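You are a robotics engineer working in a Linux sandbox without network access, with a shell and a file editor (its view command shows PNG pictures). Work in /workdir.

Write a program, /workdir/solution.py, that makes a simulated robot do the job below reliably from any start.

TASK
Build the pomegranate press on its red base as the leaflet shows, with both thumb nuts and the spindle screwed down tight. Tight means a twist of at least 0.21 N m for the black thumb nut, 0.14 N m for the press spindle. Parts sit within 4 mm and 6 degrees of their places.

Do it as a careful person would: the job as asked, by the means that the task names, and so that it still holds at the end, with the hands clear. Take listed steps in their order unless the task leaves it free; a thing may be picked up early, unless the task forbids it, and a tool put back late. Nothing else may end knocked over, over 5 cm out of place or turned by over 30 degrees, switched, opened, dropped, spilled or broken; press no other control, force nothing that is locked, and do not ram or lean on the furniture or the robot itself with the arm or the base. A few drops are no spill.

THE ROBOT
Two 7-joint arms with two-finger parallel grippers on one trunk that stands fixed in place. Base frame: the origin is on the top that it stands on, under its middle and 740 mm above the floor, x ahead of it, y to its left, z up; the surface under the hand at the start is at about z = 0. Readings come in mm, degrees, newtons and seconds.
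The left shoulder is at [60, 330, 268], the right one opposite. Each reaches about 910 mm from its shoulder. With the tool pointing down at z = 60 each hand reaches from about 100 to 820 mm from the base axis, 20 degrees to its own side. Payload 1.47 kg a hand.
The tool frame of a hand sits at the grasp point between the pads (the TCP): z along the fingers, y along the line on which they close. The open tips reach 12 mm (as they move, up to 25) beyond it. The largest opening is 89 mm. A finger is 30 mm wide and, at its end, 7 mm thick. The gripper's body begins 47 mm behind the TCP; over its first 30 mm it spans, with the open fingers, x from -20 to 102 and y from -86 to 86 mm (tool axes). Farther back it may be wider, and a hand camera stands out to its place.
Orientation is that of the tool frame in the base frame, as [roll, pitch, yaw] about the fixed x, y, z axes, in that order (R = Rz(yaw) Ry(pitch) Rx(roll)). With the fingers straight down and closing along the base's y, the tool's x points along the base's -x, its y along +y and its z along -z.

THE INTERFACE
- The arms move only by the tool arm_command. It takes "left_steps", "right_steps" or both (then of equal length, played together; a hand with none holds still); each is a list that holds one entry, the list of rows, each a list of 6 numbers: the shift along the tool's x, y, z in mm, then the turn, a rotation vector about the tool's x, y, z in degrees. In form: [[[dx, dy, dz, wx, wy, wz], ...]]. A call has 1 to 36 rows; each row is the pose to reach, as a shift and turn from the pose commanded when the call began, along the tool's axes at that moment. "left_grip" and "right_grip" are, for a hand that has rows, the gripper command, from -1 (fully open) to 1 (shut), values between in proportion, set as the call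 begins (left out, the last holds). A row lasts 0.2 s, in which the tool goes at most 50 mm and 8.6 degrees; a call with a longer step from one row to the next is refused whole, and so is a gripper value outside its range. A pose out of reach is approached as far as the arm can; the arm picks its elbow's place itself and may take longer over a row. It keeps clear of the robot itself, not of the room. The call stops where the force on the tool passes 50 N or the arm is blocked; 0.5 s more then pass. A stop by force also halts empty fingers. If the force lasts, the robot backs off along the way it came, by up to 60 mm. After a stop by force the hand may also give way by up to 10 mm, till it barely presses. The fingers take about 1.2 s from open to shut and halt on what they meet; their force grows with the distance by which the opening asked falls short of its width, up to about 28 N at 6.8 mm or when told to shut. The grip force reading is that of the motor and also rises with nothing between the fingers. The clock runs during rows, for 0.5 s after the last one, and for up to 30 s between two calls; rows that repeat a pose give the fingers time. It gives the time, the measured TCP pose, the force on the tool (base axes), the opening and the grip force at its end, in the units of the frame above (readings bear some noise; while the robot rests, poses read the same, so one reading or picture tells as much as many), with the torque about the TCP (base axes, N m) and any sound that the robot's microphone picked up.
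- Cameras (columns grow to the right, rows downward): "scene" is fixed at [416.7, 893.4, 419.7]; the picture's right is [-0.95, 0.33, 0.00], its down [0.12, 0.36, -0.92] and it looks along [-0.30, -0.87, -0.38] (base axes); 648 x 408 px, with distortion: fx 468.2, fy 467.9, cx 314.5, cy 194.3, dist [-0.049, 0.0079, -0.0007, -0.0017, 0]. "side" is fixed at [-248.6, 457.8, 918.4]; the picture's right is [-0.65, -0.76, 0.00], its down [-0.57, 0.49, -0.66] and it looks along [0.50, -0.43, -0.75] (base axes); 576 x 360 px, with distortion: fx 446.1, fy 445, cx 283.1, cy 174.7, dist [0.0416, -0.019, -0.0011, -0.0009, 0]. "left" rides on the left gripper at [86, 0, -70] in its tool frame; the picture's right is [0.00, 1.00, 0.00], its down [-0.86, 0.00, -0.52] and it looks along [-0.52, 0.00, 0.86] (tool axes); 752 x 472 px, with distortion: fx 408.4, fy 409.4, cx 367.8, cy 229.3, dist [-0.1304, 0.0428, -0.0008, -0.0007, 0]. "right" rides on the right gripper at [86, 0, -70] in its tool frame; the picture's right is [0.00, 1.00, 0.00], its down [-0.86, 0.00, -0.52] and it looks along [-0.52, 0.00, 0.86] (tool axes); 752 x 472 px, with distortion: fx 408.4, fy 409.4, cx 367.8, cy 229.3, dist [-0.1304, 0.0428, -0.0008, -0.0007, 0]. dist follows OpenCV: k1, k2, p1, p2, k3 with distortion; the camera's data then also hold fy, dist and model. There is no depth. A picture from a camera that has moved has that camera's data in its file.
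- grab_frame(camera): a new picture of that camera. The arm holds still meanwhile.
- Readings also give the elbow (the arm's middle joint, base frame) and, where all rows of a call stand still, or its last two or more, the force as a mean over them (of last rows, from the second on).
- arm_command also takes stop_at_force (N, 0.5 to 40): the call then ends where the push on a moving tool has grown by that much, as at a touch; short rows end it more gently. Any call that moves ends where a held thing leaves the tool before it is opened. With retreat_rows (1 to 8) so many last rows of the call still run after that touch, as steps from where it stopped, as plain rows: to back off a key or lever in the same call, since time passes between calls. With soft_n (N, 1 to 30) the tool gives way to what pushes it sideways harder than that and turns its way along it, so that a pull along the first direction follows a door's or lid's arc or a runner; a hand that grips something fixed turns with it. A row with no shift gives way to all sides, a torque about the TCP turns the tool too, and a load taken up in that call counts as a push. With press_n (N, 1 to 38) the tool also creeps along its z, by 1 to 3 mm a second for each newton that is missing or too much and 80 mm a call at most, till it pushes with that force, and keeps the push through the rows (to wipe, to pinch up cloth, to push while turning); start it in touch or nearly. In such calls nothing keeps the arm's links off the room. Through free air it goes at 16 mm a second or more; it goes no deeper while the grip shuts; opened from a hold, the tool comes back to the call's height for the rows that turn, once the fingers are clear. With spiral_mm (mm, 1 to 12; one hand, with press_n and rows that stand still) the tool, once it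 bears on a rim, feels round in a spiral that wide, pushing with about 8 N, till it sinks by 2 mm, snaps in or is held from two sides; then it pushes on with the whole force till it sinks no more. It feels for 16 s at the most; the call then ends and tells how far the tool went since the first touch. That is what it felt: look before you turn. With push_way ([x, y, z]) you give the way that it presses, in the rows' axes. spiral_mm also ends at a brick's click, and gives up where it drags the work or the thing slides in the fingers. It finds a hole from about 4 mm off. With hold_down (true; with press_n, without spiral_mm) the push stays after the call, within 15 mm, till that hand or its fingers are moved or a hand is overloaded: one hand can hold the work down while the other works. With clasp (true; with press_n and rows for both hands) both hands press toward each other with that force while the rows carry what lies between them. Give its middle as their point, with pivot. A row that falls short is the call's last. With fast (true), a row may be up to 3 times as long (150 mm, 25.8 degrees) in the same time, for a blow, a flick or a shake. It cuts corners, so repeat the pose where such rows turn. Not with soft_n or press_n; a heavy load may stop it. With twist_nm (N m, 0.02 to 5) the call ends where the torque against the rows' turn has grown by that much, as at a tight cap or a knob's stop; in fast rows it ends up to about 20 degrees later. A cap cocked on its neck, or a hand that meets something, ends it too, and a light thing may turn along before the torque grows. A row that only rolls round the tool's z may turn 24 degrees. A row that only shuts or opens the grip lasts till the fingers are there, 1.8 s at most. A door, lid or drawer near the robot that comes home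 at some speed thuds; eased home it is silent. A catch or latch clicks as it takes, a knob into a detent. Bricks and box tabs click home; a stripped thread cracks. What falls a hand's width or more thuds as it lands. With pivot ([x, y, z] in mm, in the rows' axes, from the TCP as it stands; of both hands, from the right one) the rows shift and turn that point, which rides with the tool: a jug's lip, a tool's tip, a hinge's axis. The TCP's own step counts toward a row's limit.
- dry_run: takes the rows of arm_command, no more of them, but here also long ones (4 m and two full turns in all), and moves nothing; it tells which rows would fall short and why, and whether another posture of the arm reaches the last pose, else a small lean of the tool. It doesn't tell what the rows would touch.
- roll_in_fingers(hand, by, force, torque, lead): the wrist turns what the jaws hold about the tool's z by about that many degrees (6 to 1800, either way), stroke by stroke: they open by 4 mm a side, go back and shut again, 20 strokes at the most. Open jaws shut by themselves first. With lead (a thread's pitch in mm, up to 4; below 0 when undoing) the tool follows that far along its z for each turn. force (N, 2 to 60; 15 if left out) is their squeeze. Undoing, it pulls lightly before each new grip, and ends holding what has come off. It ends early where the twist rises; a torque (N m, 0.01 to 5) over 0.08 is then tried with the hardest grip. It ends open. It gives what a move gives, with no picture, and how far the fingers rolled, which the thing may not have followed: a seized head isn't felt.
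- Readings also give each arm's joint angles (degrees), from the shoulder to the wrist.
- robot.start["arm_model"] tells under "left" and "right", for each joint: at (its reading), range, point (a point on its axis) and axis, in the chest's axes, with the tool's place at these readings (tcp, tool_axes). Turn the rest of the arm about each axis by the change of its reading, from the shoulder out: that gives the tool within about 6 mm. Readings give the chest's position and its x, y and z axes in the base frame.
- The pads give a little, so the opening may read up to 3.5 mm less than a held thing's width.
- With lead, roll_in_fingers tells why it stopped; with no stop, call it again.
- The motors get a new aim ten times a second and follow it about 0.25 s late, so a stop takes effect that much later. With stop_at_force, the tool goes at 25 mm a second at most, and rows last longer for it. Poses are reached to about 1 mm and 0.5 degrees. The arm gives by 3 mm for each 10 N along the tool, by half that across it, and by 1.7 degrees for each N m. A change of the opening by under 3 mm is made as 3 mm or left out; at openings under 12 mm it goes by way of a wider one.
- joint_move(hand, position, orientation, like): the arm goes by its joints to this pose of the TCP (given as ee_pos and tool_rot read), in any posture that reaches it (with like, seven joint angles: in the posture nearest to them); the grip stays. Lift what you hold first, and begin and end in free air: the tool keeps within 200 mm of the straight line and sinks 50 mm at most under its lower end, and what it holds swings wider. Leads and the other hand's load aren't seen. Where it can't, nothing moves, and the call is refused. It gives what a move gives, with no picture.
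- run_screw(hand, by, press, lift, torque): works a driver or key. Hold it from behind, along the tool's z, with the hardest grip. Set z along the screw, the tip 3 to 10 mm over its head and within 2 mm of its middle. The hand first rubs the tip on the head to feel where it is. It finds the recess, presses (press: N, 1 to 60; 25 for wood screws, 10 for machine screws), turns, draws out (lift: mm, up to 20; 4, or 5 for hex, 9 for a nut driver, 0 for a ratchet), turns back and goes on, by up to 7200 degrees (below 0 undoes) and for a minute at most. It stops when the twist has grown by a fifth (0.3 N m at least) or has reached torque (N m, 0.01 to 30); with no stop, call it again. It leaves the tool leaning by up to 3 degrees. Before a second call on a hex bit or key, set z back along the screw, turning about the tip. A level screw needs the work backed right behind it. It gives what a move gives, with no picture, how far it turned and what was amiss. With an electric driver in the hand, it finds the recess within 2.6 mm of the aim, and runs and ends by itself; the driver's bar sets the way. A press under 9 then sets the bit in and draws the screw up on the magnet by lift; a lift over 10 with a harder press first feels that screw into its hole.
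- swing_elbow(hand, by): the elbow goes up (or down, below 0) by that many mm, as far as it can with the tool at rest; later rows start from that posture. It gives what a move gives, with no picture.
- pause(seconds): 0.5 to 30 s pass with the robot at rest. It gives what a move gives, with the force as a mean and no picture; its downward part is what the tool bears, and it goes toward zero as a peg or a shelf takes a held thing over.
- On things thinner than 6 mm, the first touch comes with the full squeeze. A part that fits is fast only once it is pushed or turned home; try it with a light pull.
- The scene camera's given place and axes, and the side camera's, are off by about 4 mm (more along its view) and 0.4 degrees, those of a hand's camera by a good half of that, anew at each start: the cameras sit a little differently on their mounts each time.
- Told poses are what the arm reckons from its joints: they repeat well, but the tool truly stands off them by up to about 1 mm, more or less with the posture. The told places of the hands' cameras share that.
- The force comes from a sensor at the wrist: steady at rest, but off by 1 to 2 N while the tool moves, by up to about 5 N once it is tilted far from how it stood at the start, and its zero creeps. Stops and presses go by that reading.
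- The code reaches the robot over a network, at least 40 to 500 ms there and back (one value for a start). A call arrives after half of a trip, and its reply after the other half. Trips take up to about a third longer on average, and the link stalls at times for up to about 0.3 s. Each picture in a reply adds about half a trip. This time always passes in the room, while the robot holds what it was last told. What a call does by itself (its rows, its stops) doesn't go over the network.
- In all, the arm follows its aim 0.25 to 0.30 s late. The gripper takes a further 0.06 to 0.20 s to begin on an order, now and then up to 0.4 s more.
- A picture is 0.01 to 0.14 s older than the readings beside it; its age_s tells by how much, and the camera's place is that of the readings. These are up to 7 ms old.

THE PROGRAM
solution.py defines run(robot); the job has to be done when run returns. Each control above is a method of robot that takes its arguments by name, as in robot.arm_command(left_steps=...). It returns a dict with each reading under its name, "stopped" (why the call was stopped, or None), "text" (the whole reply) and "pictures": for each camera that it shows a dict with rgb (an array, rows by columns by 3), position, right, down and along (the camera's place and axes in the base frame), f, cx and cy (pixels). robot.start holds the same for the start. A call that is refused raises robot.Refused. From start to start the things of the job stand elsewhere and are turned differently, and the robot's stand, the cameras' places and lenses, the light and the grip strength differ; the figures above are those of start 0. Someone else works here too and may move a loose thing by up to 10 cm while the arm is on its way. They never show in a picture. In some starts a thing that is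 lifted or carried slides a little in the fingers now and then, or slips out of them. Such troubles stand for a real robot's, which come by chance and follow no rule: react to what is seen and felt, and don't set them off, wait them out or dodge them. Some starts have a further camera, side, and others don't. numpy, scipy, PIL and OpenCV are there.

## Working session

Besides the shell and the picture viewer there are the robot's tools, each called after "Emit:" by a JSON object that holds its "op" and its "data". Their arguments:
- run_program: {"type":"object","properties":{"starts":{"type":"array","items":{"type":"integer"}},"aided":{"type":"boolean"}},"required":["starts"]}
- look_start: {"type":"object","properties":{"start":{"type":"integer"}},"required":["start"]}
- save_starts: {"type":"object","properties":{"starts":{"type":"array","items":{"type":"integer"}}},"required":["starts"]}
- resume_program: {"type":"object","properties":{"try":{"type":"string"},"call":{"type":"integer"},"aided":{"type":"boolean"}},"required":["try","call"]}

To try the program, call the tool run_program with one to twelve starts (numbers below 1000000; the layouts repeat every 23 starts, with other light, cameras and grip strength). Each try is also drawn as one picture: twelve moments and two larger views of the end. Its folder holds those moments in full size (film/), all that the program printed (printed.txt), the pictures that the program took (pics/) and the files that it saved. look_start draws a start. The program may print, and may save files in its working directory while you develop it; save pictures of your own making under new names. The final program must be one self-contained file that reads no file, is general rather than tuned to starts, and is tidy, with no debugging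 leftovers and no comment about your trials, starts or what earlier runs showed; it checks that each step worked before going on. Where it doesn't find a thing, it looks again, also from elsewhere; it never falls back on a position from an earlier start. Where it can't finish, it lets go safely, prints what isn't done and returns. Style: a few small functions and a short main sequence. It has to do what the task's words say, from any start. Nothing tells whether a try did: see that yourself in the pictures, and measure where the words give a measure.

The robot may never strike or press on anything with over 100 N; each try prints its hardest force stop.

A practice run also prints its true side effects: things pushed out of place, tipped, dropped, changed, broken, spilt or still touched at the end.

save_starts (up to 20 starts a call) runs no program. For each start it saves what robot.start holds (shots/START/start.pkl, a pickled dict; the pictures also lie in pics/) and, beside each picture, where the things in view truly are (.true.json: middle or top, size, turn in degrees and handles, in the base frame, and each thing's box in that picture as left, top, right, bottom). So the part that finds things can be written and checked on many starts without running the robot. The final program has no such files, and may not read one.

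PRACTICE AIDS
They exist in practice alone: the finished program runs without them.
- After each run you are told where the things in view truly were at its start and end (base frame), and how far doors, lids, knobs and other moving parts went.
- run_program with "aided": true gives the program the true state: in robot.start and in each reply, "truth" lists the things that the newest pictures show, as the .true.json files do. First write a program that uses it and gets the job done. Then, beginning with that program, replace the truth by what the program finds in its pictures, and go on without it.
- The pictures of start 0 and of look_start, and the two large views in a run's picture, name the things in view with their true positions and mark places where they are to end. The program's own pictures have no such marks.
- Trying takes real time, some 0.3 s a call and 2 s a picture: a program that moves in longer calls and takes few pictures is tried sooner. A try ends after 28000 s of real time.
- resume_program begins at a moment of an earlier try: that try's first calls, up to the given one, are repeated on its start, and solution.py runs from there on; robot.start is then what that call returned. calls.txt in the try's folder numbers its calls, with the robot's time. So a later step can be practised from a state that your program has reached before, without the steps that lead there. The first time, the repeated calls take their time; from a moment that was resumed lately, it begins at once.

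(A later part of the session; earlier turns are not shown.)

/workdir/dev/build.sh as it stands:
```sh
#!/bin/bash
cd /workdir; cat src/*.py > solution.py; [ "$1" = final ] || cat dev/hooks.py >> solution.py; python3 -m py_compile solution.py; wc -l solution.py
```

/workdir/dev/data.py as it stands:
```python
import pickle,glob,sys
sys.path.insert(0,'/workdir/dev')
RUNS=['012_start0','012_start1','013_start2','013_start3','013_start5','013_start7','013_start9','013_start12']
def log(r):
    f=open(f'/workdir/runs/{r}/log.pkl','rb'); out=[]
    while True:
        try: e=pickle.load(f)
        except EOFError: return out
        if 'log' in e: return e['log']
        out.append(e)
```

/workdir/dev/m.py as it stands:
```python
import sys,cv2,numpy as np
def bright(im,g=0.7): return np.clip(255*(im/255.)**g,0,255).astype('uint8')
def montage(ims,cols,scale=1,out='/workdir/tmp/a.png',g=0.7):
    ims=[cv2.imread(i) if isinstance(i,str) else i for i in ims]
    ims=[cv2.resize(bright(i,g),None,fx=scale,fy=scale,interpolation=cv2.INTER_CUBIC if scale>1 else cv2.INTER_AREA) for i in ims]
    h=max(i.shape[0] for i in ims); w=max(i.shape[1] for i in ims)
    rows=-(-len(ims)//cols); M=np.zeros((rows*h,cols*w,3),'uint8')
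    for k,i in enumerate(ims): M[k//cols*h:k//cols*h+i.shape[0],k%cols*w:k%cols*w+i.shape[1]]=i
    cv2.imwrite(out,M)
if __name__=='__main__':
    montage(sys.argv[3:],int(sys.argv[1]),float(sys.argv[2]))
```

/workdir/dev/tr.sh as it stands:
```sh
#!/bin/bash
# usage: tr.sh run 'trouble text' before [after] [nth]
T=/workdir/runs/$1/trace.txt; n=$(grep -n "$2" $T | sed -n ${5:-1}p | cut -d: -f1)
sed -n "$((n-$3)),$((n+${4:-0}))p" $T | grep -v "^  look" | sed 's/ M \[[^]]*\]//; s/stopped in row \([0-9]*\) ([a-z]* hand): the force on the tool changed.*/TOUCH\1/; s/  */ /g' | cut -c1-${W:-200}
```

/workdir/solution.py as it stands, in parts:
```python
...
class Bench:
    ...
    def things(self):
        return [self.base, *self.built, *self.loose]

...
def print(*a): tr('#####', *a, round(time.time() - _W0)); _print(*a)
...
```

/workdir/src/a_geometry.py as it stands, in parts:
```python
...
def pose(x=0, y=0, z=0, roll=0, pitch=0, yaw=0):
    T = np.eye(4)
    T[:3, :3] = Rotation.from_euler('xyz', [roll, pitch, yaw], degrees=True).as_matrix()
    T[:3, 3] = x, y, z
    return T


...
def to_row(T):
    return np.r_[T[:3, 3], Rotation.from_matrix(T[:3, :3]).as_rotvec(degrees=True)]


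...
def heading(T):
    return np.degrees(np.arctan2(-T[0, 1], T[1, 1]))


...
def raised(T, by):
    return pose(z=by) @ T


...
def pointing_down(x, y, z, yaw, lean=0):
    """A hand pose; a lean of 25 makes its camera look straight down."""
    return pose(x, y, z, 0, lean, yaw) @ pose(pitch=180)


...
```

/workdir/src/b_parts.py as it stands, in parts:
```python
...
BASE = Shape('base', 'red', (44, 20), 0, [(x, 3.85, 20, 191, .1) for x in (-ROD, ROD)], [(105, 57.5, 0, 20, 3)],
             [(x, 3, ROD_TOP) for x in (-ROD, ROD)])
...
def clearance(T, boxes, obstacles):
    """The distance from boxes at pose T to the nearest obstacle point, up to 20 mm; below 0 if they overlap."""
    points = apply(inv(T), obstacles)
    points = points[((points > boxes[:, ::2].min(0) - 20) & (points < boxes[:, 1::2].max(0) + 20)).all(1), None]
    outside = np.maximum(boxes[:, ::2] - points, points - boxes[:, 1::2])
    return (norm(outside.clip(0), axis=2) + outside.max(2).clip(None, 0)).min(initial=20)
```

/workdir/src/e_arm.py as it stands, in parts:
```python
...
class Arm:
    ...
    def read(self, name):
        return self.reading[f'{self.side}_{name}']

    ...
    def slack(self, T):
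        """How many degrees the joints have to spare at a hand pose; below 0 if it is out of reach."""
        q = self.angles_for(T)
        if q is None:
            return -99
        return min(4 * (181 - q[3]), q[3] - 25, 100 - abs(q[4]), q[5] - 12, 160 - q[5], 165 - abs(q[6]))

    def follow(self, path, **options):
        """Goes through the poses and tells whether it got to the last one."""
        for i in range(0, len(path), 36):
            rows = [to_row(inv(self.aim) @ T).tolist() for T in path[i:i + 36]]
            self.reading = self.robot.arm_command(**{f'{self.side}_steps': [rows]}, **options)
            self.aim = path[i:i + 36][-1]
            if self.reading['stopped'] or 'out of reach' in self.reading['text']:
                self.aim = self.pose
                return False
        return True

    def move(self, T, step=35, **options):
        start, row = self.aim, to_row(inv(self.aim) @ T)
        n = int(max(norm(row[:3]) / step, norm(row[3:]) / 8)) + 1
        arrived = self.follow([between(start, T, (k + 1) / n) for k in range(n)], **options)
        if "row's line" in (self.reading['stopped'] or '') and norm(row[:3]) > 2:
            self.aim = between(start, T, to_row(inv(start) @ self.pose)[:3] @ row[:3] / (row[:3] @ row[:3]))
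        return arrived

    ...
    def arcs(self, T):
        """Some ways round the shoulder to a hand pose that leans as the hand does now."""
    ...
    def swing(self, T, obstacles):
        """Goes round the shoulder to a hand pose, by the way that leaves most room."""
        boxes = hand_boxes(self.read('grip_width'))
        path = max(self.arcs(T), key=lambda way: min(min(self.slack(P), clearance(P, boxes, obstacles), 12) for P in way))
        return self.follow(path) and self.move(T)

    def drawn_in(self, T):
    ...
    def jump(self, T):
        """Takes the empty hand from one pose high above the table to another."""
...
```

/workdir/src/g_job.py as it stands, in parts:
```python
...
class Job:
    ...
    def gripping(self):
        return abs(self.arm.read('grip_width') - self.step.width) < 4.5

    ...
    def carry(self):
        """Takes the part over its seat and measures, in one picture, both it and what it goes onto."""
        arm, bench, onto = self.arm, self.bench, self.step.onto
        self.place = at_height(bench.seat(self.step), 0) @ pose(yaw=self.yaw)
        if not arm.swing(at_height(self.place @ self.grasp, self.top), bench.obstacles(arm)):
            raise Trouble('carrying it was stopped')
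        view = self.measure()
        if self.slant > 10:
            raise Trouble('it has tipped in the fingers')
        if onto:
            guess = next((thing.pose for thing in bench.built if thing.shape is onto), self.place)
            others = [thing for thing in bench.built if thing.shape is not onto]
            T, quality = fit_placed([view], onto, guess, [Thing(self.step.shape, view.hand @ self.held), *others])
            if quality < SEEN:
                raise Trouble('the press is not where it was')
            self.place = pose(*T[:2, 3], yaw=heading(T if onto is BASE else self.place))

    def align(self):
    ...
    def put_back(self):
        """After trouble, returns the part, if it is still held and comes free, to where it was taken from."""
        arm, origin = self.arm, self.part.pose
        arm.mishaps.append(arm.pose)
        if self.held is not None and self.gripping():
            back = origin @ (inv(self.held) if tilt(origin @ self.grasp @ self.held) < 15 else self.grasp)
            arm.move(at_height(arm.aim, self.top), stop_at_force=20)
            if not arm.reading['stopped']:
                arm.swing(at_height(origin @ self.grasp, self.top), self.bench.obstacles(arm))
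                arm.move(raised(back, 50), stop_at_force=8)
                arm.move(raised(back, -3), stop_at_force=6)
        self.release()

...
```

```bash
cd /workdir && W=230 dev/tr.sh 017_start18 'the press is not where' 6 22; grep -n 'beaker' runs/017_start18/trace.txt | cut -c1-200 | tail -30
```

```text
 fit measure<lift juice beaker q=0.88 [ 65.1 -144.4 229.1] yaw -179.9 tilt 0.1 moved [ 0.4 0.1 -1.1] [-0.1 -0. 0. ] true-> [ 0.9 -0.7 -0.1] tilt 0 yaw 167.0
 swing<carry t=105.4 r [276.9 128. 275.4] 176.8 w 55.2 F [-0.1, 0.0, -0.9] [51, 18, 3, 87, 24, 92, 54] 
 swing<carry t=106.4 r [276.6 128. 274.8] 176.9 w 55.2 F [-0.5, 0.2, -0.5] [50, 18, 3, 88, 24, 92, 54] 
 fit measure<carry juice beaker q=0.81 [270.9 128.7 228.6] yaw 156.8 tilt 0.3 moved [-0.2 0.1 -0. ] [-0. -0. -0.] true-> [ 1.1 -0.6 -0.6] tilt 0 yaw 144.0
 fit carry<run base q=0.14 [270.1 128.4 -0. ] yaw 156.7 tilt 0.0 moved [ 0. 0. -0.] [-0. -0. -0.] true-> [-0.1 -0.4 1.5] tilt 0 yaw -93.0
##### juice beaker: the press is not where it was 451
 put_back<fit_part t=109.4 r [276.6 128.2 275.6] 176.8 w 55.2 F [-0.4, 0.2, -0.4] [50, 18, 3, 88, 24, 92, 54] 
 swing<put_back t=112.6 r [ 70. -142.7 275.9] -160.0 w 55.2 F [0.1, 0.3, -0.7] [57, -42, 3, 145, 20, 101, 38] 
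 swing<put_back t=113.5 r [ 70.3 -142.4 276.8] -160.0 w 55.2 F [0.3, 0.2, -0.6] [57, -42, 3, 145, 20, 101, 38] 
 put_back<fit_part t=117.4 r [ 70.2 -142.9 192.9] -160.0 w 22.4 F [0.1, -0.1, 0.1] [57, -40, 4, 157, 21, 87, 34] stopped in row 3 (right hand): the held thing left the tool; the commanded pose is now the measured one heard: thud
 put_back<fit_part t=124.0 r [ 70.2 -142.7 45.4] -160.1 w 0.0 F [0.1, 0.7, 1.7] [59, -15, 8, 168, 29, 53, 22] 
 grip<release t=130.4 r [ 71. -142.9 46.2] -160.0 w 16.8 F [-0.5, 1.1, 3.1] [58, -16, 8, 168, 29, 53, 22] 
 release<put_back t=132.2 r [ 70.8 -143.2 74.9] -159.9 w 16.8 F [0.1, 0.3, -0.3] [57, -23, 8, 168, 27, 61, 25] 
 release<put_back t=134.2 r [ 71.1 -143. 289.7] -160.1 w 16.8 F [0.2, -0.2, -0.5] [57, -42, 2, 143, 20, 103, 39] 
 grip<release t=139.8 r [ 70.7 -143.2 289.8] -160.1 w 17.2 F [-0.4, 0.0, -0.7] [57, -43, 2, 143, 20, 103, 39] 
 joints jump<use t=143.1 r [ 399.5 -520.2 329.8] 60.0 w 17.2 F [0.0, -0.1, -0.4] [-29, -18, 0, 118, 0, 79, 91] 
 joints jump<survey t=146.8 l [264.8 169.7 299.8] 179.8 w 88.8 F [0.2, 0.2, -0.6] [53, -61, 2, 156, -19, 72, 57] 
 joints jump<survey t=149.8 l [464.8 190.5 299.9] -179.9 w 88.8 F [0.2, 0.0, -0.6] [23, -27, 0, 139, -14, 46, 31] 
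 joints jump<survey t=153.6 l [395.1 409.6 299.7] -179.9 w 88.8 F [0.3, 0.1, -0.5] [-16, -46, -1, 152, 8, 51, -21] 
 joints jump<use t=157.2 l [165. 715.3 330.4] 164.9 w 88.8 F [0.1, 0.1, -0.2] [-74, -15, 0, 116, 0, 80, -90] 
 joints jump<survey t=160.0 r [264.6 40.2 299.6] 150.1 w 17.6 F [0.0, 0.2, -0.6] [71, -8, 3, 116, -24, 80, 110] 
 joints jump<survey t=162.5 r [422.7 0.3 299.1] 129.8 w 17.6 F [0.0, 0.6, -0.8] [59, 6, -6, 101, -24, 81, 109] 
 jump<survey t=163.5 r [465.3 40. 300. ] 129.8 w 17.6 F [0.1, -0.3, -0.3] [53, 17, -1, 85, -24, 84, 107] 
31:    fit find<survey juice beaker q=0.63 [  65.5 -144.8   -0.6] yaw -180.0 tilt 0.0 moved [-0.7  0.2 -0.6] [-0.  0.  0.] true-> [ 0.5 -0.2  0.6] tilt 0 yaw 167.0
34:==  juice beaker right grasp yaw 20 lean 30 goal yaw 250
45:    fit take<run juice beaker q=0.78 [  64.5 -144.7    0. ] yaw 180.0 tilt 0.0 moved [-1.   0.   0.6] [-0. -0. -0.] true-> [ 1.5 -0.3 -0. ] tilt 0 yaw 167.0
48:    fit take<run juice beaker q=0.74 [  64.6 -144.9    0.4] yaw 180.0 tilt 0.0 moved [ 0.1 -0.2  0.3] [-0.  0. -0.] true-> [ 1.4 -0.1 -0.4] tilt 0 yaw 167.0
51:    fit take<run juice beaker q=0.74 [  65.  -144.8    0.8] yaw -180.0 tilt 0.0 moved [0.4 0.1 0.5] [-0.  0.  0.] true-> [ 1.  -0.2 -0.8] tilt 0 yaw 167.0
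58:    fit measure<lift juice beaker q=0.88 [  65.1 -144.4  229.1] yaw -179.9 tilt 0.1 moved [ 0.4  0.1 -1.1] [-0.1 -0.   0. ] true-> [ 0.9 -0.7 -0.1] tilt 0 yaw 167.0
62:    fit measure<carry juice beaker q=0.81 [270.9 128.7 228.6] yaw 156.8 tilt 0.3 moved [-0.2  0.1 -0. ] [-0. -0. -0.] true-> [ 1.1 -0.6 -0.6] tilt 0 yaw 144.0
64:##### juice beaker: the press is not where it was 451
105:    fit find<survey juice beaker q=0.39 [366.8 498.6  -1.2] yaw -180.0 tilt 0.0 moved [ 0.6  2.3 -1.2] [-0.  0.  0.] true-> [  58.2 -767.6  262.2] tilt 35 yaw 58.0
107:==  juice beaker left grasp yaw -10 lean 0 goal yaw 340
117:    fit take<run juice beaker q=0.19 [364.1 499.8  -2.5] yaw -180.0 tilt 0.0 moved [-2.7  1.3 -1.2] [-0.  0.  0.] true-> [   34.9 -1021.8   291.5] tilt 7 yaw 34.0
118:##### juice beaker: it is not where it was 806
148:    fit find<survey juice beaker q=0.58 [258.9 623.4   0. ] yaw 180.0 tilt 0.0 moved [ 1.4 -0.3  0. ] [-0. -0. -0.] true-> [  92.1 -974.4  260. ] tilt 25 yaw 62.0
151:==  juice beaker left grasp yaw -10 lean 0 goal yaw 340
161:    fit take<run juice beaker q=0.09 [258.  623.5   0.1] yaw 180.0 tilt 0.0 moved [-0.9  0.1  0.1] [ 0.  0. -0.] true-> [  142.  -1143.5   288.9] tilt 0 yaw 34.0
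162:##### juice beaker: it is not where it was 1093
195:##### juice beaker: it is not in sight 1283
228:    fit find<survey juice beaker q=0.41 [367.1 498.   -1. ] yaw -180.0 tilt 0.0 moved [ 0.8  1.7 -1. ] [-0.  0.  0.] true-> [  57.9 -765.   261. ] tilt 25 yaw 62.0
230:==  juice beaker left grasp yaw 170 lean 0 goal yaw 340
240:    fit take<run juice beaker q=0.17 [366.7 499.6  -1.6] yaw -180.0 tilt 0.0 moved [-0.4  1.7 -0.5] [0. 0. 0.] true-> [   32.3 -1019.6   289.6] tilt 0 yaw 35.0
241:##### juice beaker: it is not where it was 1579
271:    fit find<survey juice beaker q=0.60 [258.8 623.8   0.1] yaw 180.0 tilt 0.0 moved [-1.2  1.3  0.1] [-0. -0. -0.] true-> [  91.2 -975.8  258.9] tilt 25 yaw 63.0
274:==  juice beaker left grasp yaw -50 lean 0 goal yaw 260
284:    fit take<run juice beaker q=0.12 [258.8 623.6   0.2] yaw 180.0 tilt 0.0 moved [-0.  -0.2  0. ] [ 0. -0.  0.] true-> [  141.2 -1143.6   287.8] tilt 0 yaw 35.0
285:##### juice beaker: it is not where it was 1854
290:##### Not done: juice beaker, black spacer, black spacer, funnel bridge, drip spout, seed basket, plunger, brass spacer, brass spacer, crossbar, thumb nut, thumb nut, spindle 1860
```

View /workdir/runs/017_start7/film.png

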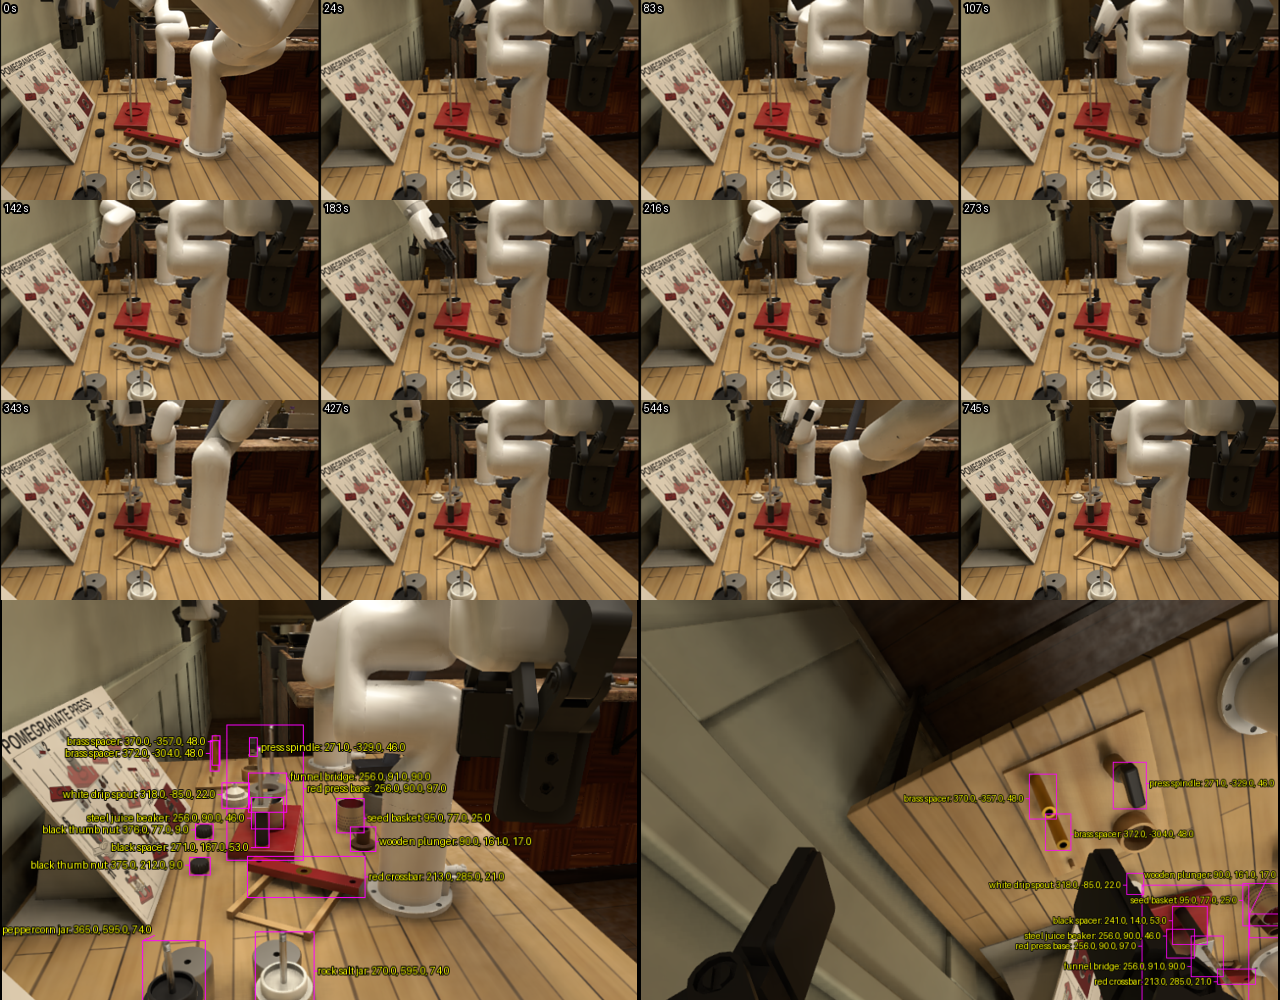

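```bash
cd /workdir && grep -n 'left the tool\|slid in\|tipped in\|not in the fingers\|thud' runs/01[0-7]*/trace.txt | cut -c1-210; grep -n 'look \|#####' runs/017_start7/trace.txt | sed -n 40,75p; cat dev/t_pic.py; cat dev/lib.py; ls runs | tr '\n' ' '
```

```text
runs/015_start0/trace.txt:2500:  put_back<fit_part t=2885.1 r [238.5 169.9 259.6] 20.1 w 30.0 F [0.9, -3.0, -2.9] M [0.46, 0.14, 0.0] [55, 11, 17, 99, -4, 70, -127]  heard: thud
runs/016_start10/trace.txt:650:  put_back<fit_part t=1016.4 l [481.3 105.6 242.1] 140.0 w 0.0 F [-0.7, 0.3, -0.5] M [-0.04, -0.09, 0.01] [12, 1, 16, 113, 0, 66, -12] stopped in row 1 (left hand): the held thing
runs/016_start18/trace.txt:349:  swing<carry t=534.2 l [181.4 129.5 277.6] 68.2 w 0.0 F [0.1, -0.1, 0.5] M [-0.02, 0.02, 0.01] [82, -40, -9, 142, -15, 91, -35] stopped in row 6 (left hand): the held thing left 
runs/016_start6/trace.txt:184:##### funnel bridge: it has tipped in the fingers 610
runs/016_start6/trace.txt:245:##### funnel bridge: it has tipped in the fingers 758
runs/017_start18/trace.txt:68:  put_back<fit_part t=117.4 r [  70.2 -142.9  192.9] -160.0 w 22.4 F [0.1, -0.1, 0.1] M [0.01, 0.03, 0.01] [57, -40, 4, 157, 21, 87, 34] stopped in row 3 (right hand): the held thi
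runs/017_start19/trace.txt:208:  swing<put_back t=363.5 r [ 138.  -106.8  276.9] 169.8 w 34.8 F [0.0, -0.2, -0.3] M [0.03, 0.01, 0.0] [67, -50, 2, 148, 2, 82, 79] stopped in row 1 (right hand): the held thing l
runs/017_start7/trace.txt:248:  swing<carry t=390.9 r [ 301.8 -120.2  280.5] 149.2 w 15.1 F [-0.1, 0.2, -0.2] M [0.0, 0.0, -0.01] [23, -32, 14, 137, 8, 75, 64] stopped in row 4 (right hand): the held thing left
202:  look 36 measure<align [255.5  90.2 218.9]
205:  look 37 measure<enter [255.8  89.2 203.5]
209:  look 38 measure<enter [255.2  89.9 195.7]
220:  look 39 look_at_press<check [256.3  90.  300.2]
223:##### funnel bridge: in place 769
227:  look 40 look_at_press<inspect [256.1  90.3 300.2]
233:  look 41 take<run [ 276.2 -214.1  122.9]
236:  look 42 take<run [ 275.7 -213.3   90.6]
239:  look 43 take<run [ 274.7 -213.9   62.8]
246:  look 44 measure<lift [ 275.1 -213.3  281. ]
249:##### drip spout: carrying it was stopped 807
256:  look 45 survey<fit_part [264.9 169.6 300.2]
258:  look 46 survey<fit_part [465.1 190.2 300.1]
260:  look 47 survey<fit_part [395.  410.1 299.8]
263:  look 48 survey<fit_part [265.   39.7 300. ]
266:  look 49 survey<fit_part [464.8  40.  300.2]
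269:  look 50 survey<fit_part [ 274.4 -159.6  300.2]
271:  look 51 survey<fit_part [ 424.7 -259.6  300.3]
285:##### drip spout: it is not in sight 983
289:  look 52 survey<fit_part [189.8  85.4 300.5]
291:  look 53 survey<fit_part [389.9 105.  299.6]
293:  look 54 survey<fit_part [320.4 325.1 300.4]
296:  look 55 survey<fit_part [190.5 -44.6 300.3]
298:  look 56 survey<fit_part [390.4 -44.1 300. ]
300:  look 57 survey<fit_part [ 200.4 -244.7  300.1]
302:  look 58 survey<fit_part [ 350.3 -344.7  300.3]
319:  look 59 look_at_press<inspect [255.   88.9 300. ]
325:  look 60 take<run [259.4 625.1 121.9]
327:##### drip spout: it is not where it was 1117
332:  look 61 survey<fit_part [220.  129.9 300.1]
334:  look 62 survey<fit_part [420.3 149.8 300.2]
336:  look 63 survey<fit_part [349.7 369.8 300. ]
339:  look 64 survey<fit_part [220.4   0.7 300.4]
341:  look 65 survey<fit_part [418.8   0.4 299.7]
343:  look 66 survey<fit_part [ 230.1 -199.9  299.7]
345:  look 67 survey<fit_part [ 379.7 -300.2  299.7]
from lib import *
ims=[]
for a in sys.argv[2:]:
    r,ks=a.split(':'); L=log(r)
    for k in ks.split(','):
        im=np.ascontiguousarray(L[int(k)]['pic']['rgb'][...,::-1]); cv2.putText(im,f'{r} {k} {L[int(k)]["tag"]}',(10,25),0,.7,(255,255,0),2); ims.append(im)
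    del L
montage(ims,2 if len(ims)<7 else 3,float(sys.argv[1]))
import sys,glob,pickle,os; sys.path.insert(0,'/workdir/dev')
for f in sorted(glob.glob('/workdir/src/*.py')): exec(compile(open(f).read(),f,'exec'))
from data import *
from m import montage
np.set_printoptions(precision=2,suppress=True,linewidth=200)
NAMES={'red press base':BASE,'steel juice beaker':BEAKER,'black spacer':BLACK,'brass spacer':BRASS,'funnel bridge':BRIDGE,'white drip spout':SPOUT,'seed basket':BASKET,'wooden plunger':PLUNGER,'red crossbar':CROSSBAR,'black thumb nut':NUT,'press spindle':SPINDLE,'steel mill crown':CROWN}
def tpose(t): return pose(*t['centre'][:2],t['foot_top_z'][0],yaw=t['yaw'])
def mounts(L):
    return {h:[camera_mount(e['pic'],e['w']) for e in L if e['hand']==h and e['w']>85][0] if 0 else camera_mount(*[(e['pic'],e['w']) for e in L if e['hand']==h][0]) for h in('left','right')}
def view(e,M): return View(e['pic'],pose(*e['pos'],*e['rpy']),M[e['hand']],e['w'])
def draw(v,items,crop=150,scale=2):
    im=cv2.resize(np.ascontiguousarray(v.lens['rgb'][...,::-1]),None,fx=scale,fy=scale,interpolation=cv2.INTER_CUBIC); U=[]
    for E in items:
        if not len(E): continue
        u=(v.pixels(E[:,:3])+.5)*scale-.5; U.append(u)
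        for a in u: cv2.circle(im,(int(round(a[0])),int(round(a[1]))),1,(0,255,0),-1)
    if crop and U:
        u=np.vstack(U); c=((u.min(0)+u.max(0))/2).astype(int); k=crop*scale; im=np.pad(im,((k,k),(k,k),(0,0)))[c[1]:c[1]+2*k,c[0]:c[0]+2*k]
    return im
_log=log
def log(r):
    L=_log(r)
    if r[:3] not in('012','013'): return L
    for h in('left','right'):
        E=[e for e in L if e['hand']==h]; C=[pose(*e['pos'],*e['rpy'])@CAMERA for e in E]
        R=[np.array([e['pic'][k] for k in('right','down','along')]).T for e in E]
        d=np.median([e['pic']['position']-c[:3,3] for e,c in zip(E,C)],0)
        w=Rotation.from_rotvec(np.median([Rotation.from_matrix(r_@c[:3,:3].T).as_rotvec() for r_,c in zip(R,C)],0))
        for e,r_ in zip(E,R):
            T=np.eye(4); T[:3,:3]=(w.inv()*Rotation.from_matrix(r_)).as_matrix(); T[:3,3]=e['pic']['position']-d; T=T@inv(CAMERA)
            e['pos']=T[:3,3]; e['rpy']=Rotation.from_matrix(T[:3,:3]).as_euler('xyz',degrees=True)
    return L
003_start0 004_start7 005_start7 006_start10 007_start10 007_start15 008_start0 009_start0 010_start0 011_start0 012_start0 012_start1 013_start12 013_start2 013_start3 013_start5 013_start7 013_start9 014_start0 015_start0 016_start0 016_start10 016_start11 016_start13 016_start15 016_start17 016_start18 016_start20 016_start22 016_start4 016_start6 016_start8 017_start1 017_start12 017_start14 017_start16 017_start18 017_start19 017_start2 017_start21 017_start3 017_start5 017_start7 017_start9 
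```

```bash
cd /workdir && W=200 dev/tr.sh 016_start10 'left the tool' 14 3; echo; W=200 dev/tr.sh 017_start19 'left the tool' 9 8; echo; W=200 dev/tr.sh 016_start18 'left the tool' 8 3; python3 dev/t_pic.py 0.85 017_start7:48,49,50,56
```

```text
 align<insert t=989.7 l [378.9 52.3 233.3] -89.8 w 29.6 F [-0.5, 0.7, -0.8] [14, -10, 26, 126, 5, 64, 127] 
 fit measure<align thumb nut q=0.57 [378.8 51.9 203.3] yaw -49.8 tilt 0.2 moved [0. 0. 0.1] [-0.1 0. 0. ] true-> [0.2 1.1 1.1] tilt 0 yaw -38.0
 lower<seat t=992.8 l [379.3 52.7 223.4] -89.8 w 29.6 F [-0.6, 0.5, 0.2] [14, -9, 26, 127, 4, 62, 128] TOUCH1
 lower seat<insert to 189.3 level 193.4 False
 turn_about_part<start_thread t=999.2 l [379.2 50.7 223.5] 42.5 w 29.6 F [-0.8, 0.1, 4.7] [30, -9, 11, 127, 2, 61, -98] 
 start_thread<insert t=1000.6 l [378.3 52.3 226.6] 42.6 w 29.6 F [-0.7, 0.4, -0.3] [30, -9, 11, 127, 2, 62, -98] 
 start_thread<insert t=1001.4 l [378.2 52. 231.6] 42.6 w 29.6 F [-0.5, 0.5, -0.8] [30, -9, 11, 126, 2, 63, -98] 
 turn_about_part<start_thread t=1007.8 l [379.2 52.8 231.5] -92.0 w 29.6 F [-0.9, 0.3, -0.5] [12, -10, 28, 126, 5, 63, 125] 
 insert<run t=1008.6 l [379. 53. 234.7] -92.1 w 29.6 F [-0.3, 0.5, -0.7] [12, -10, 28, 126, 5, 64, 124] 
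##### thumb nut: it does not go into its place 1499
 put_back<fit_part t=1010.2 l [378.9 52.9 259.6] -92.1 w 29.6 F [-0.5, 0.5, -0.7] [12, -12, 27, 122, 6, 68, 124] 
 swing<put_back t=1014.5 l [481.5 105. 259.5] 139.9 w 29.6 F [-0.6, 0.5, -0.8] [12, 0, 16, 111, 0, 68, -12] 
 swing<put_back t=1015.3 l [481.2 104.9 259.5] 140.0 w 29.6 F [-0.5, 0.7, -0.8] [12, 0, 16, 111, 0, 68, -12] 
 put_back<fit_part t=1016.4 l [481.3 105.6 242.1] 140.0 w 0.0 F [-0.7, 0.3, -0.5] [12, 1, 16, 113, 0, 66, -12] stopped in row 1 (left hand): the held thing left the tool; the commanded pose is now the
 put_back<fit_part t=1025.5 l [482. 105.2 42.4] 140.0 w 0.0 F [0.1, 0.3, 0.3] [14, 20, 14, 127, -8, 35, -6] TOUCH7
 grip<release t=1026.9 l [481.6 105.2 42.2] 140.0 w 40.0 F [-0.5, 0.9, -0.2] [14, 20, 14, 127, -8, 35, -6] 
 release<put_back t=1028.1 l [481. 105.3 72.6] 140.0 w 40.0 F [-0.3, 0.6, -0.7] [13, 15, 15, 126, -6, 39, -7] 

 fit measure<lift juice beaker q=0.80 [ 137.9 -106.3 229.5] yaw -180.0 tilt 0.2 moved [ 0.2 0.2 -0.1] [-0.4 0.1 -0. ] true-> [0.1 0.4 0.5] tilt 0 yaw -160.0
 swing<carry t=355.3 r [240.6 107.2 277.2] -64.7 w 55.7 F [0.3, -0.3, -0.6] [84, -1, -17, 110, 0, 71, -48] 
 swing<carry t=356.1 r [240.6 107.2 276.9] -64.7 w 55.7 F [0.2, -0.2, -0.5] [84, -1, -17, 110, 0, 71, -48] 
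 fit measure<carry juice beaker q=0.81 [240.3 107.3 229.3] yaw -54.7 tilt 0.4 moved [-0. 0. 0.] [-0.1 0. 0. ] true-> [-0.5 0.7 0.7] tilt 0 yaw -35.0
 fit carry<run base q=0.23 [240.4 108.5 0. ] yaw -54.6 tilt 0.0 moved [-1.1 1.2 0. ] [0. 0. 0.3] true-> [ 0.6 -0.5 1.5] tilt 0 yaw -95.0
##### juice beaker: the press is not where it was 1083
 put_back<fit_part t=358.9 r [240.6 107.2 277. ] -64.7 w 55.7 F [0.3, -0.1, -0.6] [84, -1, -17, 110, 0, 71, -48] 
 swing<put_back t=363.0 r [ 138.1 -106.7 277.3] 169.8 w 54.5 F [0.1, -0.1, 0.1] [67, -50, 3, 148, 2, 82, 79] 
 swing<put_back t=363.5 r [ 138. -106.8 276.9] 169.8 w 34.8 F [0.0, -0.2, -0.3] [67, -50, 2, 148, 2, 82, 79] stopped in row 1 (right hand): the held thing left the tool; the commanded pose is now the 
 put_back<fit_part t=372.1 r [ 139.2 -106.4 97.4] 169.8 w 0.0 F [0.1, -0.7, 0.3] [67, -37, 5, 172, 4, 45, 78] 
 put_back<fit_part t=374.2 r [ 139.6 -106.6 67.5] 169.8 w 0.0 F [0.2, -0.5, -0.1] [66, -30, 6, 174, 5, 36, 78] TOUCH2
 grip<release t=376.0 r [ 139.6 -106.4 67.6] 169.8 w 65.5 F [0.0, -0.2, 0.0] [66, -30, 6, 174, 5, 36, 78] 
 release<put_back t=377.2 r [ 139.1 -106.9 97.8] 169.7 w 66.1 F [0.4, 0.2, 0.4] [66, -37, 6, 172, 5, 45, 78] 
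 release<put_back t=378.9 r [ 138.4 -106.9 289.7] 169.8 w 66.1 F [0.2, 0.0, 0.0] [66, -49, 4, 146, 2, 84, 78] 
 grip<release t=380.1 r [ 138.4 -106.8 289.7] 169.8 w 88.7 F [0.3, -0.6, 0.3] [66, -49, 4, 146, 2, 84, 78] 
 joints jump<use t=382.7 r [ 400.1 -520. 330.1] 59.9 w 88.7 F [-0.5, 0.3, -0.1] [-29, -17, 0, 118, 0, 80, 91] 
 joints jump<survey t=386.8 l [220.7 129.7 300. ] -179.9 w 88.7 F [-0.3, 0.1, -0.4] [69, -57, 2, 153, -22, 76, 74] 

 fit take<run plunger q=0.69 [ 90.7 179.9 -0.1] yaw 180.0 tilt 0.0 moved [ 0.2 -0.4 -0.1] [-0. -0. -0.] true-> [0.3 0.1 0.1] tilt 0 yaw -167.0
 take<run t=524.1 l [ 91.9 176.1 47.1] 110.3 w 48.8 F [0.1, -0.1, 0.2] [73, -32, 4, 178, 5, 49, 3] 
 grip<take t=525.6 l [ 91.9 176.2 47.1] 109.9 w 24.8 F [0.2, -0.3, 0.7] [73, -32, 4, 178, 5, 49, 2] 
 lift<run t=527.0 l [ 91.9 176.4 81.9] 109.9 w 24.0 F [0.3, -0.1, -0.2] [74, -41, 3, 175, 4, 61, 3] 
 lift<run t=528.5 l [ 91.8 176.8 111.6] 109.9 w 24.0 F [0.4, -0.1, -0.2] [74, -46, 3, 172, 4, 69, 3] 
 lift<run t=530.1 l [ 91.4 176. 277.6] 109.9 w 24.0 F [0.2, -0.2, 0.1] [73, -52, 2, 147, 2, 100, 4] 
 fit measure<lift plunger q=0.25 [ 89.8 179.4 228.3] yaw 179.9 tilt 0.2 moved [-0.3 -0.3 -1.8] [ 0.1 -0.2 0. ] true-> [ 0.2 0.6 -6.3] tilt 2 yaw -175.0
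 swing<carry t=534.2 l [181.4 129.5 277.6] 68.2 w 0.0 F [0.1, -0.1, 0.5] [82, -40, -9, 142, -15, 91, -35] stopped in row 6 (left hand): the held thing left the tool; the commanded pose is now the meas
##### plunger: carrying it was stopped 814
 grip<release t=535.7 l [181.4 129.6 277.6] 68.1 w 30.8 F [0.0, -0.1, 0.3] [82, -40, -9, 142, -15, 91, -35] 
 release<put_back t=536.9 l [181.3 129.5 307.2] 68.1 w 30.8 F [0.3, -0.2, 0.2] [82, -40, -8, 137, -14, 96, -36] 
```

View /workdir/tmp/a.png

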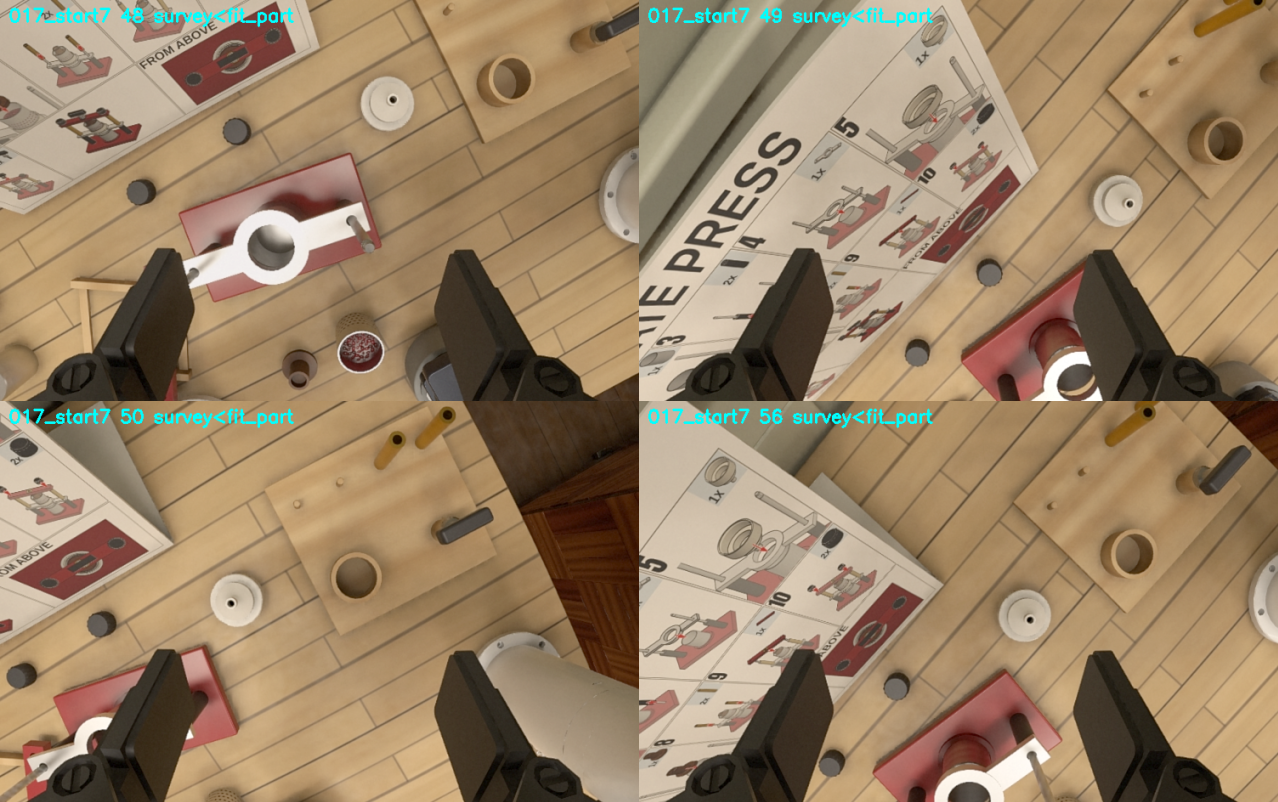

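```bash
cd /workdir && python3 - <<'E'
import re
p='src/g_job.py'; s=open(p).read()
s=s.replace("""            guess = next((thing.pose for thing in bench.built if thing.shape is onto), self.place)
""","""            guess = next((thing.pose for thing in bench.things() if thing.shape is onto), self.place)
""")
s=s.replace("""            self.place = pose(*T[:2, 3], yaw=heading(T if onto is BASE else self.place))
""","""            self.place = pose(*T[:2, 3], yaw=heading(self.place) + heading(T) - heading(guess))
""")
open(p,'w').write(s)
E
cat src/a_geometry.py src/b_parts.py src/c_vision.py src/d_search.py src/e_arm.py > solution.py; cat >> solution.py <<'E'

def run(robot):
    import time
    arm = Arm(robot, 'right')
    arm.jump(pointing_down(72, -187, 276, -30, -30))
    print(arm.reading['text'])
    goal = pointing_down(250, 122, 276, -30, -30)
    for path in arm.arcs(goal):
        rows = [to_row(inv(arm.aim) @ T).tolist() for T in path[:36]]
        t=time.time(); r = robot.dry_run(right_steps=[rows])
        print(len(path), time.time()-t, {k: v for k, v in r.items() if k not in ('pictures',) and not k.startswith(('left','right','chest'))})
    for z in (100, 200, 276, 350):
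      for lean in (0, -30):
        path = [pointing_down(72, -187, z, -30, lean)] + [pointing_down(72, y, z, -30, lean) for y in range(-180, 0, 10)]
        r = robot.dry_run(right_steps=[[to_row(inv(arm.aim) @ T).tolist() for T in path]])
        print(z, lean, r['text'][:400])
E
```

```text
(no output)
```

Emit:
{"op": "run_program", "data": {"starts": [1], "aided": true}}

```text
start 1: the program ran to its end; ended at 6 s after 15 calls; force stops 0; side effects: none; picture: runs/018_start1/film.png
truly, at the start (base frame, mm): red press base middle [255.0, 122.0, 97.0], turned -90.0 degrees; steel juice beaker middle [77.0, -190.0, 26.0], turned -153.0 degrees; black spacer middle [427.0, -211.0, 42.0], turned 179.0 degrees; brass spacer middle [424.0, -317.0, 48.0], turned 179.0 degrees; black spacer middle [425.0, -264.0, 42.0], turned 179.0 degrees; brass spacer middle [423.0, -370.0, 48.0], turned 179.0 degrees; funnel bridge middle [314.0, 406.0, 18.0], turned 0.0 degrees; white drip spout middle [326.0, -228.0, 34.0], turned 179.0 degrees; seed basket middle [197.0, -32.0, 25.0], turned -173.0 degrees; wooden plunger middle [115.0, 58.0, 17.0], turned -170.0 degrees; red crossbar middle [315.0, 321.0, 21.0], turned 0.0 degrees; black thumb nut middle [377.0, 151.0, 9.0], turned 162.0 degrees; black thumb nut middle [376.0, 37.0, 9.0], turned -160.0 degrees; press spindle middle [324.0, -343.0, 46.0], turned -91.0 degrees; leaflet middle [523.0, 99.0, 133.0], turned -91.0 degrees; bar rest middle [315.0, 366.0, 7.0], turned 0.0 degrees
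truly, at the end (base frame, mm): red press base middle [255.0, 122.0, 97.0], turned -90.0 degrees; steel juice beaker middle [77.0, -190.0, 26.0], turned -153.0 degrees; black spacer middle [427.0, -211.0, 42.0], turned 179.0 degrees; brass spacer middle [424.0, -317.0, 48.0], turned 179.0 degrees; black spacer middle [425.0, -264.0, 42.0], turned 179.0 degrees; brass spacer middle [423.0, -370.0, 48.0], turned 179.0 degrees; funnel bridge middle [314.0, 406.0, 18.0], turned 0.0 degrees; white drip spout middle [326.0, -228.0, 34.0], turned 179.0 degrees; seed basket middle [197.0, -32.0, 25.0], turned -173.0 degrees; wooden plunger middle [115.0, 58.0, 17.0], turned -170.0 degrees; red crossbar middle [315.0, 321.0, 21.0], turned 0.0 degrees; black thumb nut middle [377.0, 151.0, 9.0], turned 162.0 degrees; black thumb nut middle [376.0, 37.0, 9.0], turned -160.0 degrees; press spindle middle [324.0, -343.0, 46.0], turned -91.0 degrees; leaflet middle [523.0, 99.0, 133.0], turned -91.0 degrees; bar rest middle [315.0, 366.0, 7.0], turned 0.0 degrees
4.0, 70.0, 10.0], 'yaw': 0.0, 'tilt': 0, 'foot_top_z': [13.0, 23.0]}, {'name': 'white drip spout', 'centre': [326.0, -228.0, 34.0], 'size': [60.0, 60.0, 44.0], 'yaw': 179.0, 'tilt': 0, 'foot_top_z': [12.0, 56.0]}, {'name': 'seed basket', 'centre': [197.0, -32.0, 25.0], 'size': [52.0, 52.0, 50.0], 'yaw': -173.0, 'tilt': 0, 'foot_top_z': [0.0, 50.0]}, {'name': 'wooden plunger', 'centre': [115.0, 58.0, 17.0], 'size': [45.0, 45.0, 34.0], 'yaw': -170.0, 'tilt': 0, 'foot_top_z': [0.0, 34.0]}, {'name': 'red crossbar', 'centre': [315.0, 321.0, 21.0], 'size': [184.0, 28.0, 14.0], 'yaw': 0.0, 'tilt': 0, 'foot_top_z': [14.0, 28.0]}, {'name': 'black thumb nut', 'centre': [377.0, 151.0, 9.0], 'size': [30.0, 30.0, 18.0], 'yaw': 162.0,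 'tilt': 0, 'foot_top_z': [0.0, 18.0]}, {'name': 'black thumb nut', 'centre': [376.0, 37.0, 9.0], 'size': [30.0, 30.0, 18.0], 'yaw': -160.0, 'tilt': 0, 'foot_top_z': [0.0, 18.0]}, {'name': 'press spindle', 'centre': [324.0, -343.0, 46.0], 'size': [56.0, 21.0, 67.0], 'yaw': -91.0, 'tilt': 0, 'foot_top_z': [12.0, 79.0]}, {'name': 'leaflet', 'centre': [523.0, 99.0, 133.0], 'size': [420.0, 193.0, 265.0], 'yaw': -91.0, 'tilt': 0, 'foot_top_z': [0.0, 265.0]}, {'name': 'bar rest', 'centre': [315.0, 366.0, 7.0], 'size': [126.0, 150.0, 14.0], 'yaw': 0.0, 'tilt': 0, 'foot_top_z': [0.0, 14.0]}]}
100 0 right hand would fall short: row 12, 13, 14, 15, 16, 17, 18, 19 (row 12: the arm would meet the robot's body; short by 4.0 mm and 0.0 degrees; another posture of the arm reaches the last pose)
100 -30 right hand would fall short: row 9, 10, 11, 12, 13, 14, 15, 16, 17, 18, 19 (row 9: the arm would meet the robot's body; short by 8.0 mm and 0.0 degrees; no clear posture reaches the last pose from here; it does with the tool turned by [-11.0, 6.0, -8.0] degrees about the base axes)
200 0 every row is in reach
200 -30 right hand would fall short: row 11, 12, 13, 14, 15, 16, 17, 18, 19 (row 11: the arm would meet the robot's body; short by 12.0 mm and 0.0 degrees; another posture of the arm reaches the last pose)
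276 0 every row is in reach
276 -30 right hand would fall short: row 11, 12, 13, 14, 15, 16, 17, 18, 19 (row 11: the arm would meet the robot's body; short by 6.0 mm and 0.0 degrees; another posture of the arm reaches the last pose)
350 0 every row is in reach
350 -30 right hand would fall short: row 14, 15, 16, 17, 18, 19 (row 14: the arm would meet the robot's body; short by 6.0 mm and 0.0 degrees; another posture of the arm reaches the last pose)
```

```bash
cd /workdir && cut -c1-420 runs/018_start1/printed.txt | head -30; cat runs/018_start1/calls.txt | cut -c1-150
```

```text
t: 4.6
left_ee_pos: [435.4, 315.9, 286.9]
left_tool_rot: [180.0, 0.0, 179.9]
left_contact_force: [0.1, 0.0, 0.1]
left_ft_torque: [0.0, 0.01, 0.0]
left_grip_width: 88.8
left_grasp_force: 0.0
left_joint angles: [65.1, -34.5, -49.8, 125.8, -26.1, 79.4, -154.0]
left_elbow: [37.8, 472.1, 528.9]
right_ee_pos: [71.6, -186.8, 276.0]
right_tool_rot: [179.9, 30.0, 150.0]
right_contact_force: [0.0, 0.0, 0.1]
right_ft_torque: [0.01, 0.02, 0.0]
right_grip_width: 88.8
right_grasp_force: 0.0
right_joint angles: [115.3, -50.7, 0.9, 149.2, -16.4, 106.3, -35.5]
right_elbow: [141.9, -505.0, 494.0]
right joints allow a turn about the tool's z of: [200.0, -180.0]
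chest position: [0.2, -0.0, 267.9]
chest axes: [[1.0, 0.0, 0.0], [0.0, 1.0, 0.0], [0.0, 0.0, 1.0]]
11 0.17324066162109375 {'stopped': None, 'text': 'every row is in reach', 'every row is in reach': '', 'truth': [{'name': 'red press base', 'centre': [255.0, 122.0, 97.0], 'size': [210.0, 115.0, 194.0], 'yaw': -90.0, 'tilt': 0, 'foot_top_z': [0.0, 194.0]}, {'name': 'steel juice beaker', 'centre': [77.0, -190.0, 26.0], 'size': [56.0, 56.0, 52.0], 'yaw': -153.0, 'tilt': 0, 'foot_top_z': [0.0, 52.0]}, {'name': 'black sp
12 0.1782071590423584 {'stopped': None, 'text': 'every row is in reach', 'every row is in reach': '', 'truth': [{'name': 'red press base', 'centre': [255.0, 122.0, 97.0], 'size': [210.0, 115.0, 194.0], 'yaw': -90.0, 'tilt': 0, 'foot_top_z': [0.0, 194.0]}, {'name': 'steel juice beaker', 'centre': [77.0, -190.0, 26.0], 'size': [56.0, 56.0, 52.0], 'yaw': -153.0, 'tilt': 0, 'foot_top_z': [0.0, 52.0]}, {'name': 'black spa
12 0.18975830078125 {'stopped': None, 'text': 'every row is in reach', 'every row is in reach': '', 'truth': [{'name': 'red press base', 'centre': [255.0, 122.0, 97.0], 'size': [210.0, 115.0, 194.0], 'yaw': -90.0, 'tilt': 0, 'foot_top_z': [0.0, 194.0]}, {'name': 'steel juice beaker', 'centre': [77.0, -190.0, 26.0], 'size': [56.0, 56.0, 52.0], 'yaw': -153.0, 'tilt': 0, 'foot_top_z': [0.0, 52.0]}, {'name': 'black space
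15 0.4004228115081787 {'stopped': None, 'text': "right hand would fall short: row 4, 5, 6, 7, 8 (row 4: the arm would meet the robot's body; short by 34.0 mm and 0.0 degrees; another posture of the arm reaches the last pose)", 'truth': [{'name': 'red press base', 'centre': [255.0, 122.0, 97.0], 'size': [210.0, 115.0, 194.0], 'yaw': -90.0, 'tilt': 0, 'foot_top_z': [0.0, 194.0]}, {'name': 'steel juice beaker', 'centre'
100 0 right hand would fall short: row 12, 13, 14, 15, 16, 17, 18, 19 (row 12: the arm would meet the robot's body; short by 4.0 mm and 0.0 degrees; another posture of the arm reaches the last pose)
100 -30 right hand would fall short: row 9, 10, 11, 12, 13, 14, 15, 16, 17, 18, 19 (row 9: the arm would meet the robot's body; short by 8.0 mm and 0.0 degrees; no clear posture reaches the last pose from here; it does with the tool turned by [-11.0, 6.0, -8.0] degrees about the base axes)
200 0 every row is in reach
200 -30 right hand would fall short: row 11, 12, 13, 14, 15, 16, 17, 18, 19 (row 11: the arm would meet the robot's body; short by 12.0 mm and 0.0 degrees; another posture of the arm reaches the last pose)
276 0 every row is in reach
276 -30 right hand would fall short: row 11, 12, 13, 14, 15, 16, 17, 18, 19 (row 11: the arm would meet the robot's body; short by 6.0 mm and 0.0 degrees; another posture of the arm reaches the last pose)
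1 0.9 s arm_command
2 3.8 s joint_move
3 4.6 s arm_command
4 4.7 s dry_run
5 4.7 s dry_run
6 4.8 s dry_run
7 4.9 s dry_run
8 5.0 s dry_run
9 5.1 s dry_run
10 5.2 s dry_run
11 5.2 s dry_run
12 5.3 s dry_run
13 5.4 s dry_run
14 5.5 s dry_run
15 5.5 s dry_run
```

```bash
cd /workdir && python3 - <<'E'
p='src/g_job.py'; s=open(p).read()
s=s.replace("""                arm.move(raised(back, 50), stop_at_force=8)
                arm.move(raised(back, -3), stop_at_force=6)
""","""                for above in 50, -3:
                    if self.gripping():
                        arm.move(raised(back, above), stop_at_force=7)
""")
open(p,'w').write(s)
p='src/e_arm.py'; s=open(p).read()
s=s.replace("""    def follow(self, path, **options):
        \"\"\"Goes through the poses and tells whether it got to the last one.\"\"\"
        for i in range(0, len(path), 36):
            rows = [to_row(inv(self.aim) @ T).tolist() for T in path[i:i + 36]]
            self.reading = self.robot.arm_command(**{f'{self.side}_steps': [rows]}, **options)
""","""    def rows(self, path):
        return {f'{self.side}_steps': [[to_row(inv(self.aim) @ T).tolist() for T in path]]}

    def can_follow(self, path):
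        return 'fall short' not in self.robot.dry_run(**self.rows(path[::-1 - len(path) // 36][::-1]))['text']

    def follow(self, path, **options):
        \"\"\"Goes through the poses and tells whether it got to the last one.\"\"\"
        for i in range(0, len(path), 36):
            self.reading = self.robot.arm_command(**self.rows(path[i:i + 36]), **options)
""")
s=s.replace("""        path = max(self.arcs(T), key=lambda way: min(min(self.slack(P), clearance(P, boxes, obstacles), 12) for P in way))
        return self.follow(path) and self.move(T)
""","""        ways = sorted(self.arcs(T), key=lambda way: -min(min(self.slack(P), clearance(P, boxes, obstacles), 12)
                                                         for P in way))
        return self.follow(next(filter(self.can_follow, ways), ways[0])) and self.move(T)
""")
open(p,'w').write(s)
E
python3 -c "
for n in (1,5,35,36,37,71,72,80):
    p=list(range(n)); q=p[::-1 - len(p) // 36][::-1]; print(n,len(q),q[-1])"; dev/build.sh
```

```text
1 1 0
5 5 4
35 35 34
36 18 35
37 19 36
71 36 70
72 24 71
80 27 79
1180 solution.py
```

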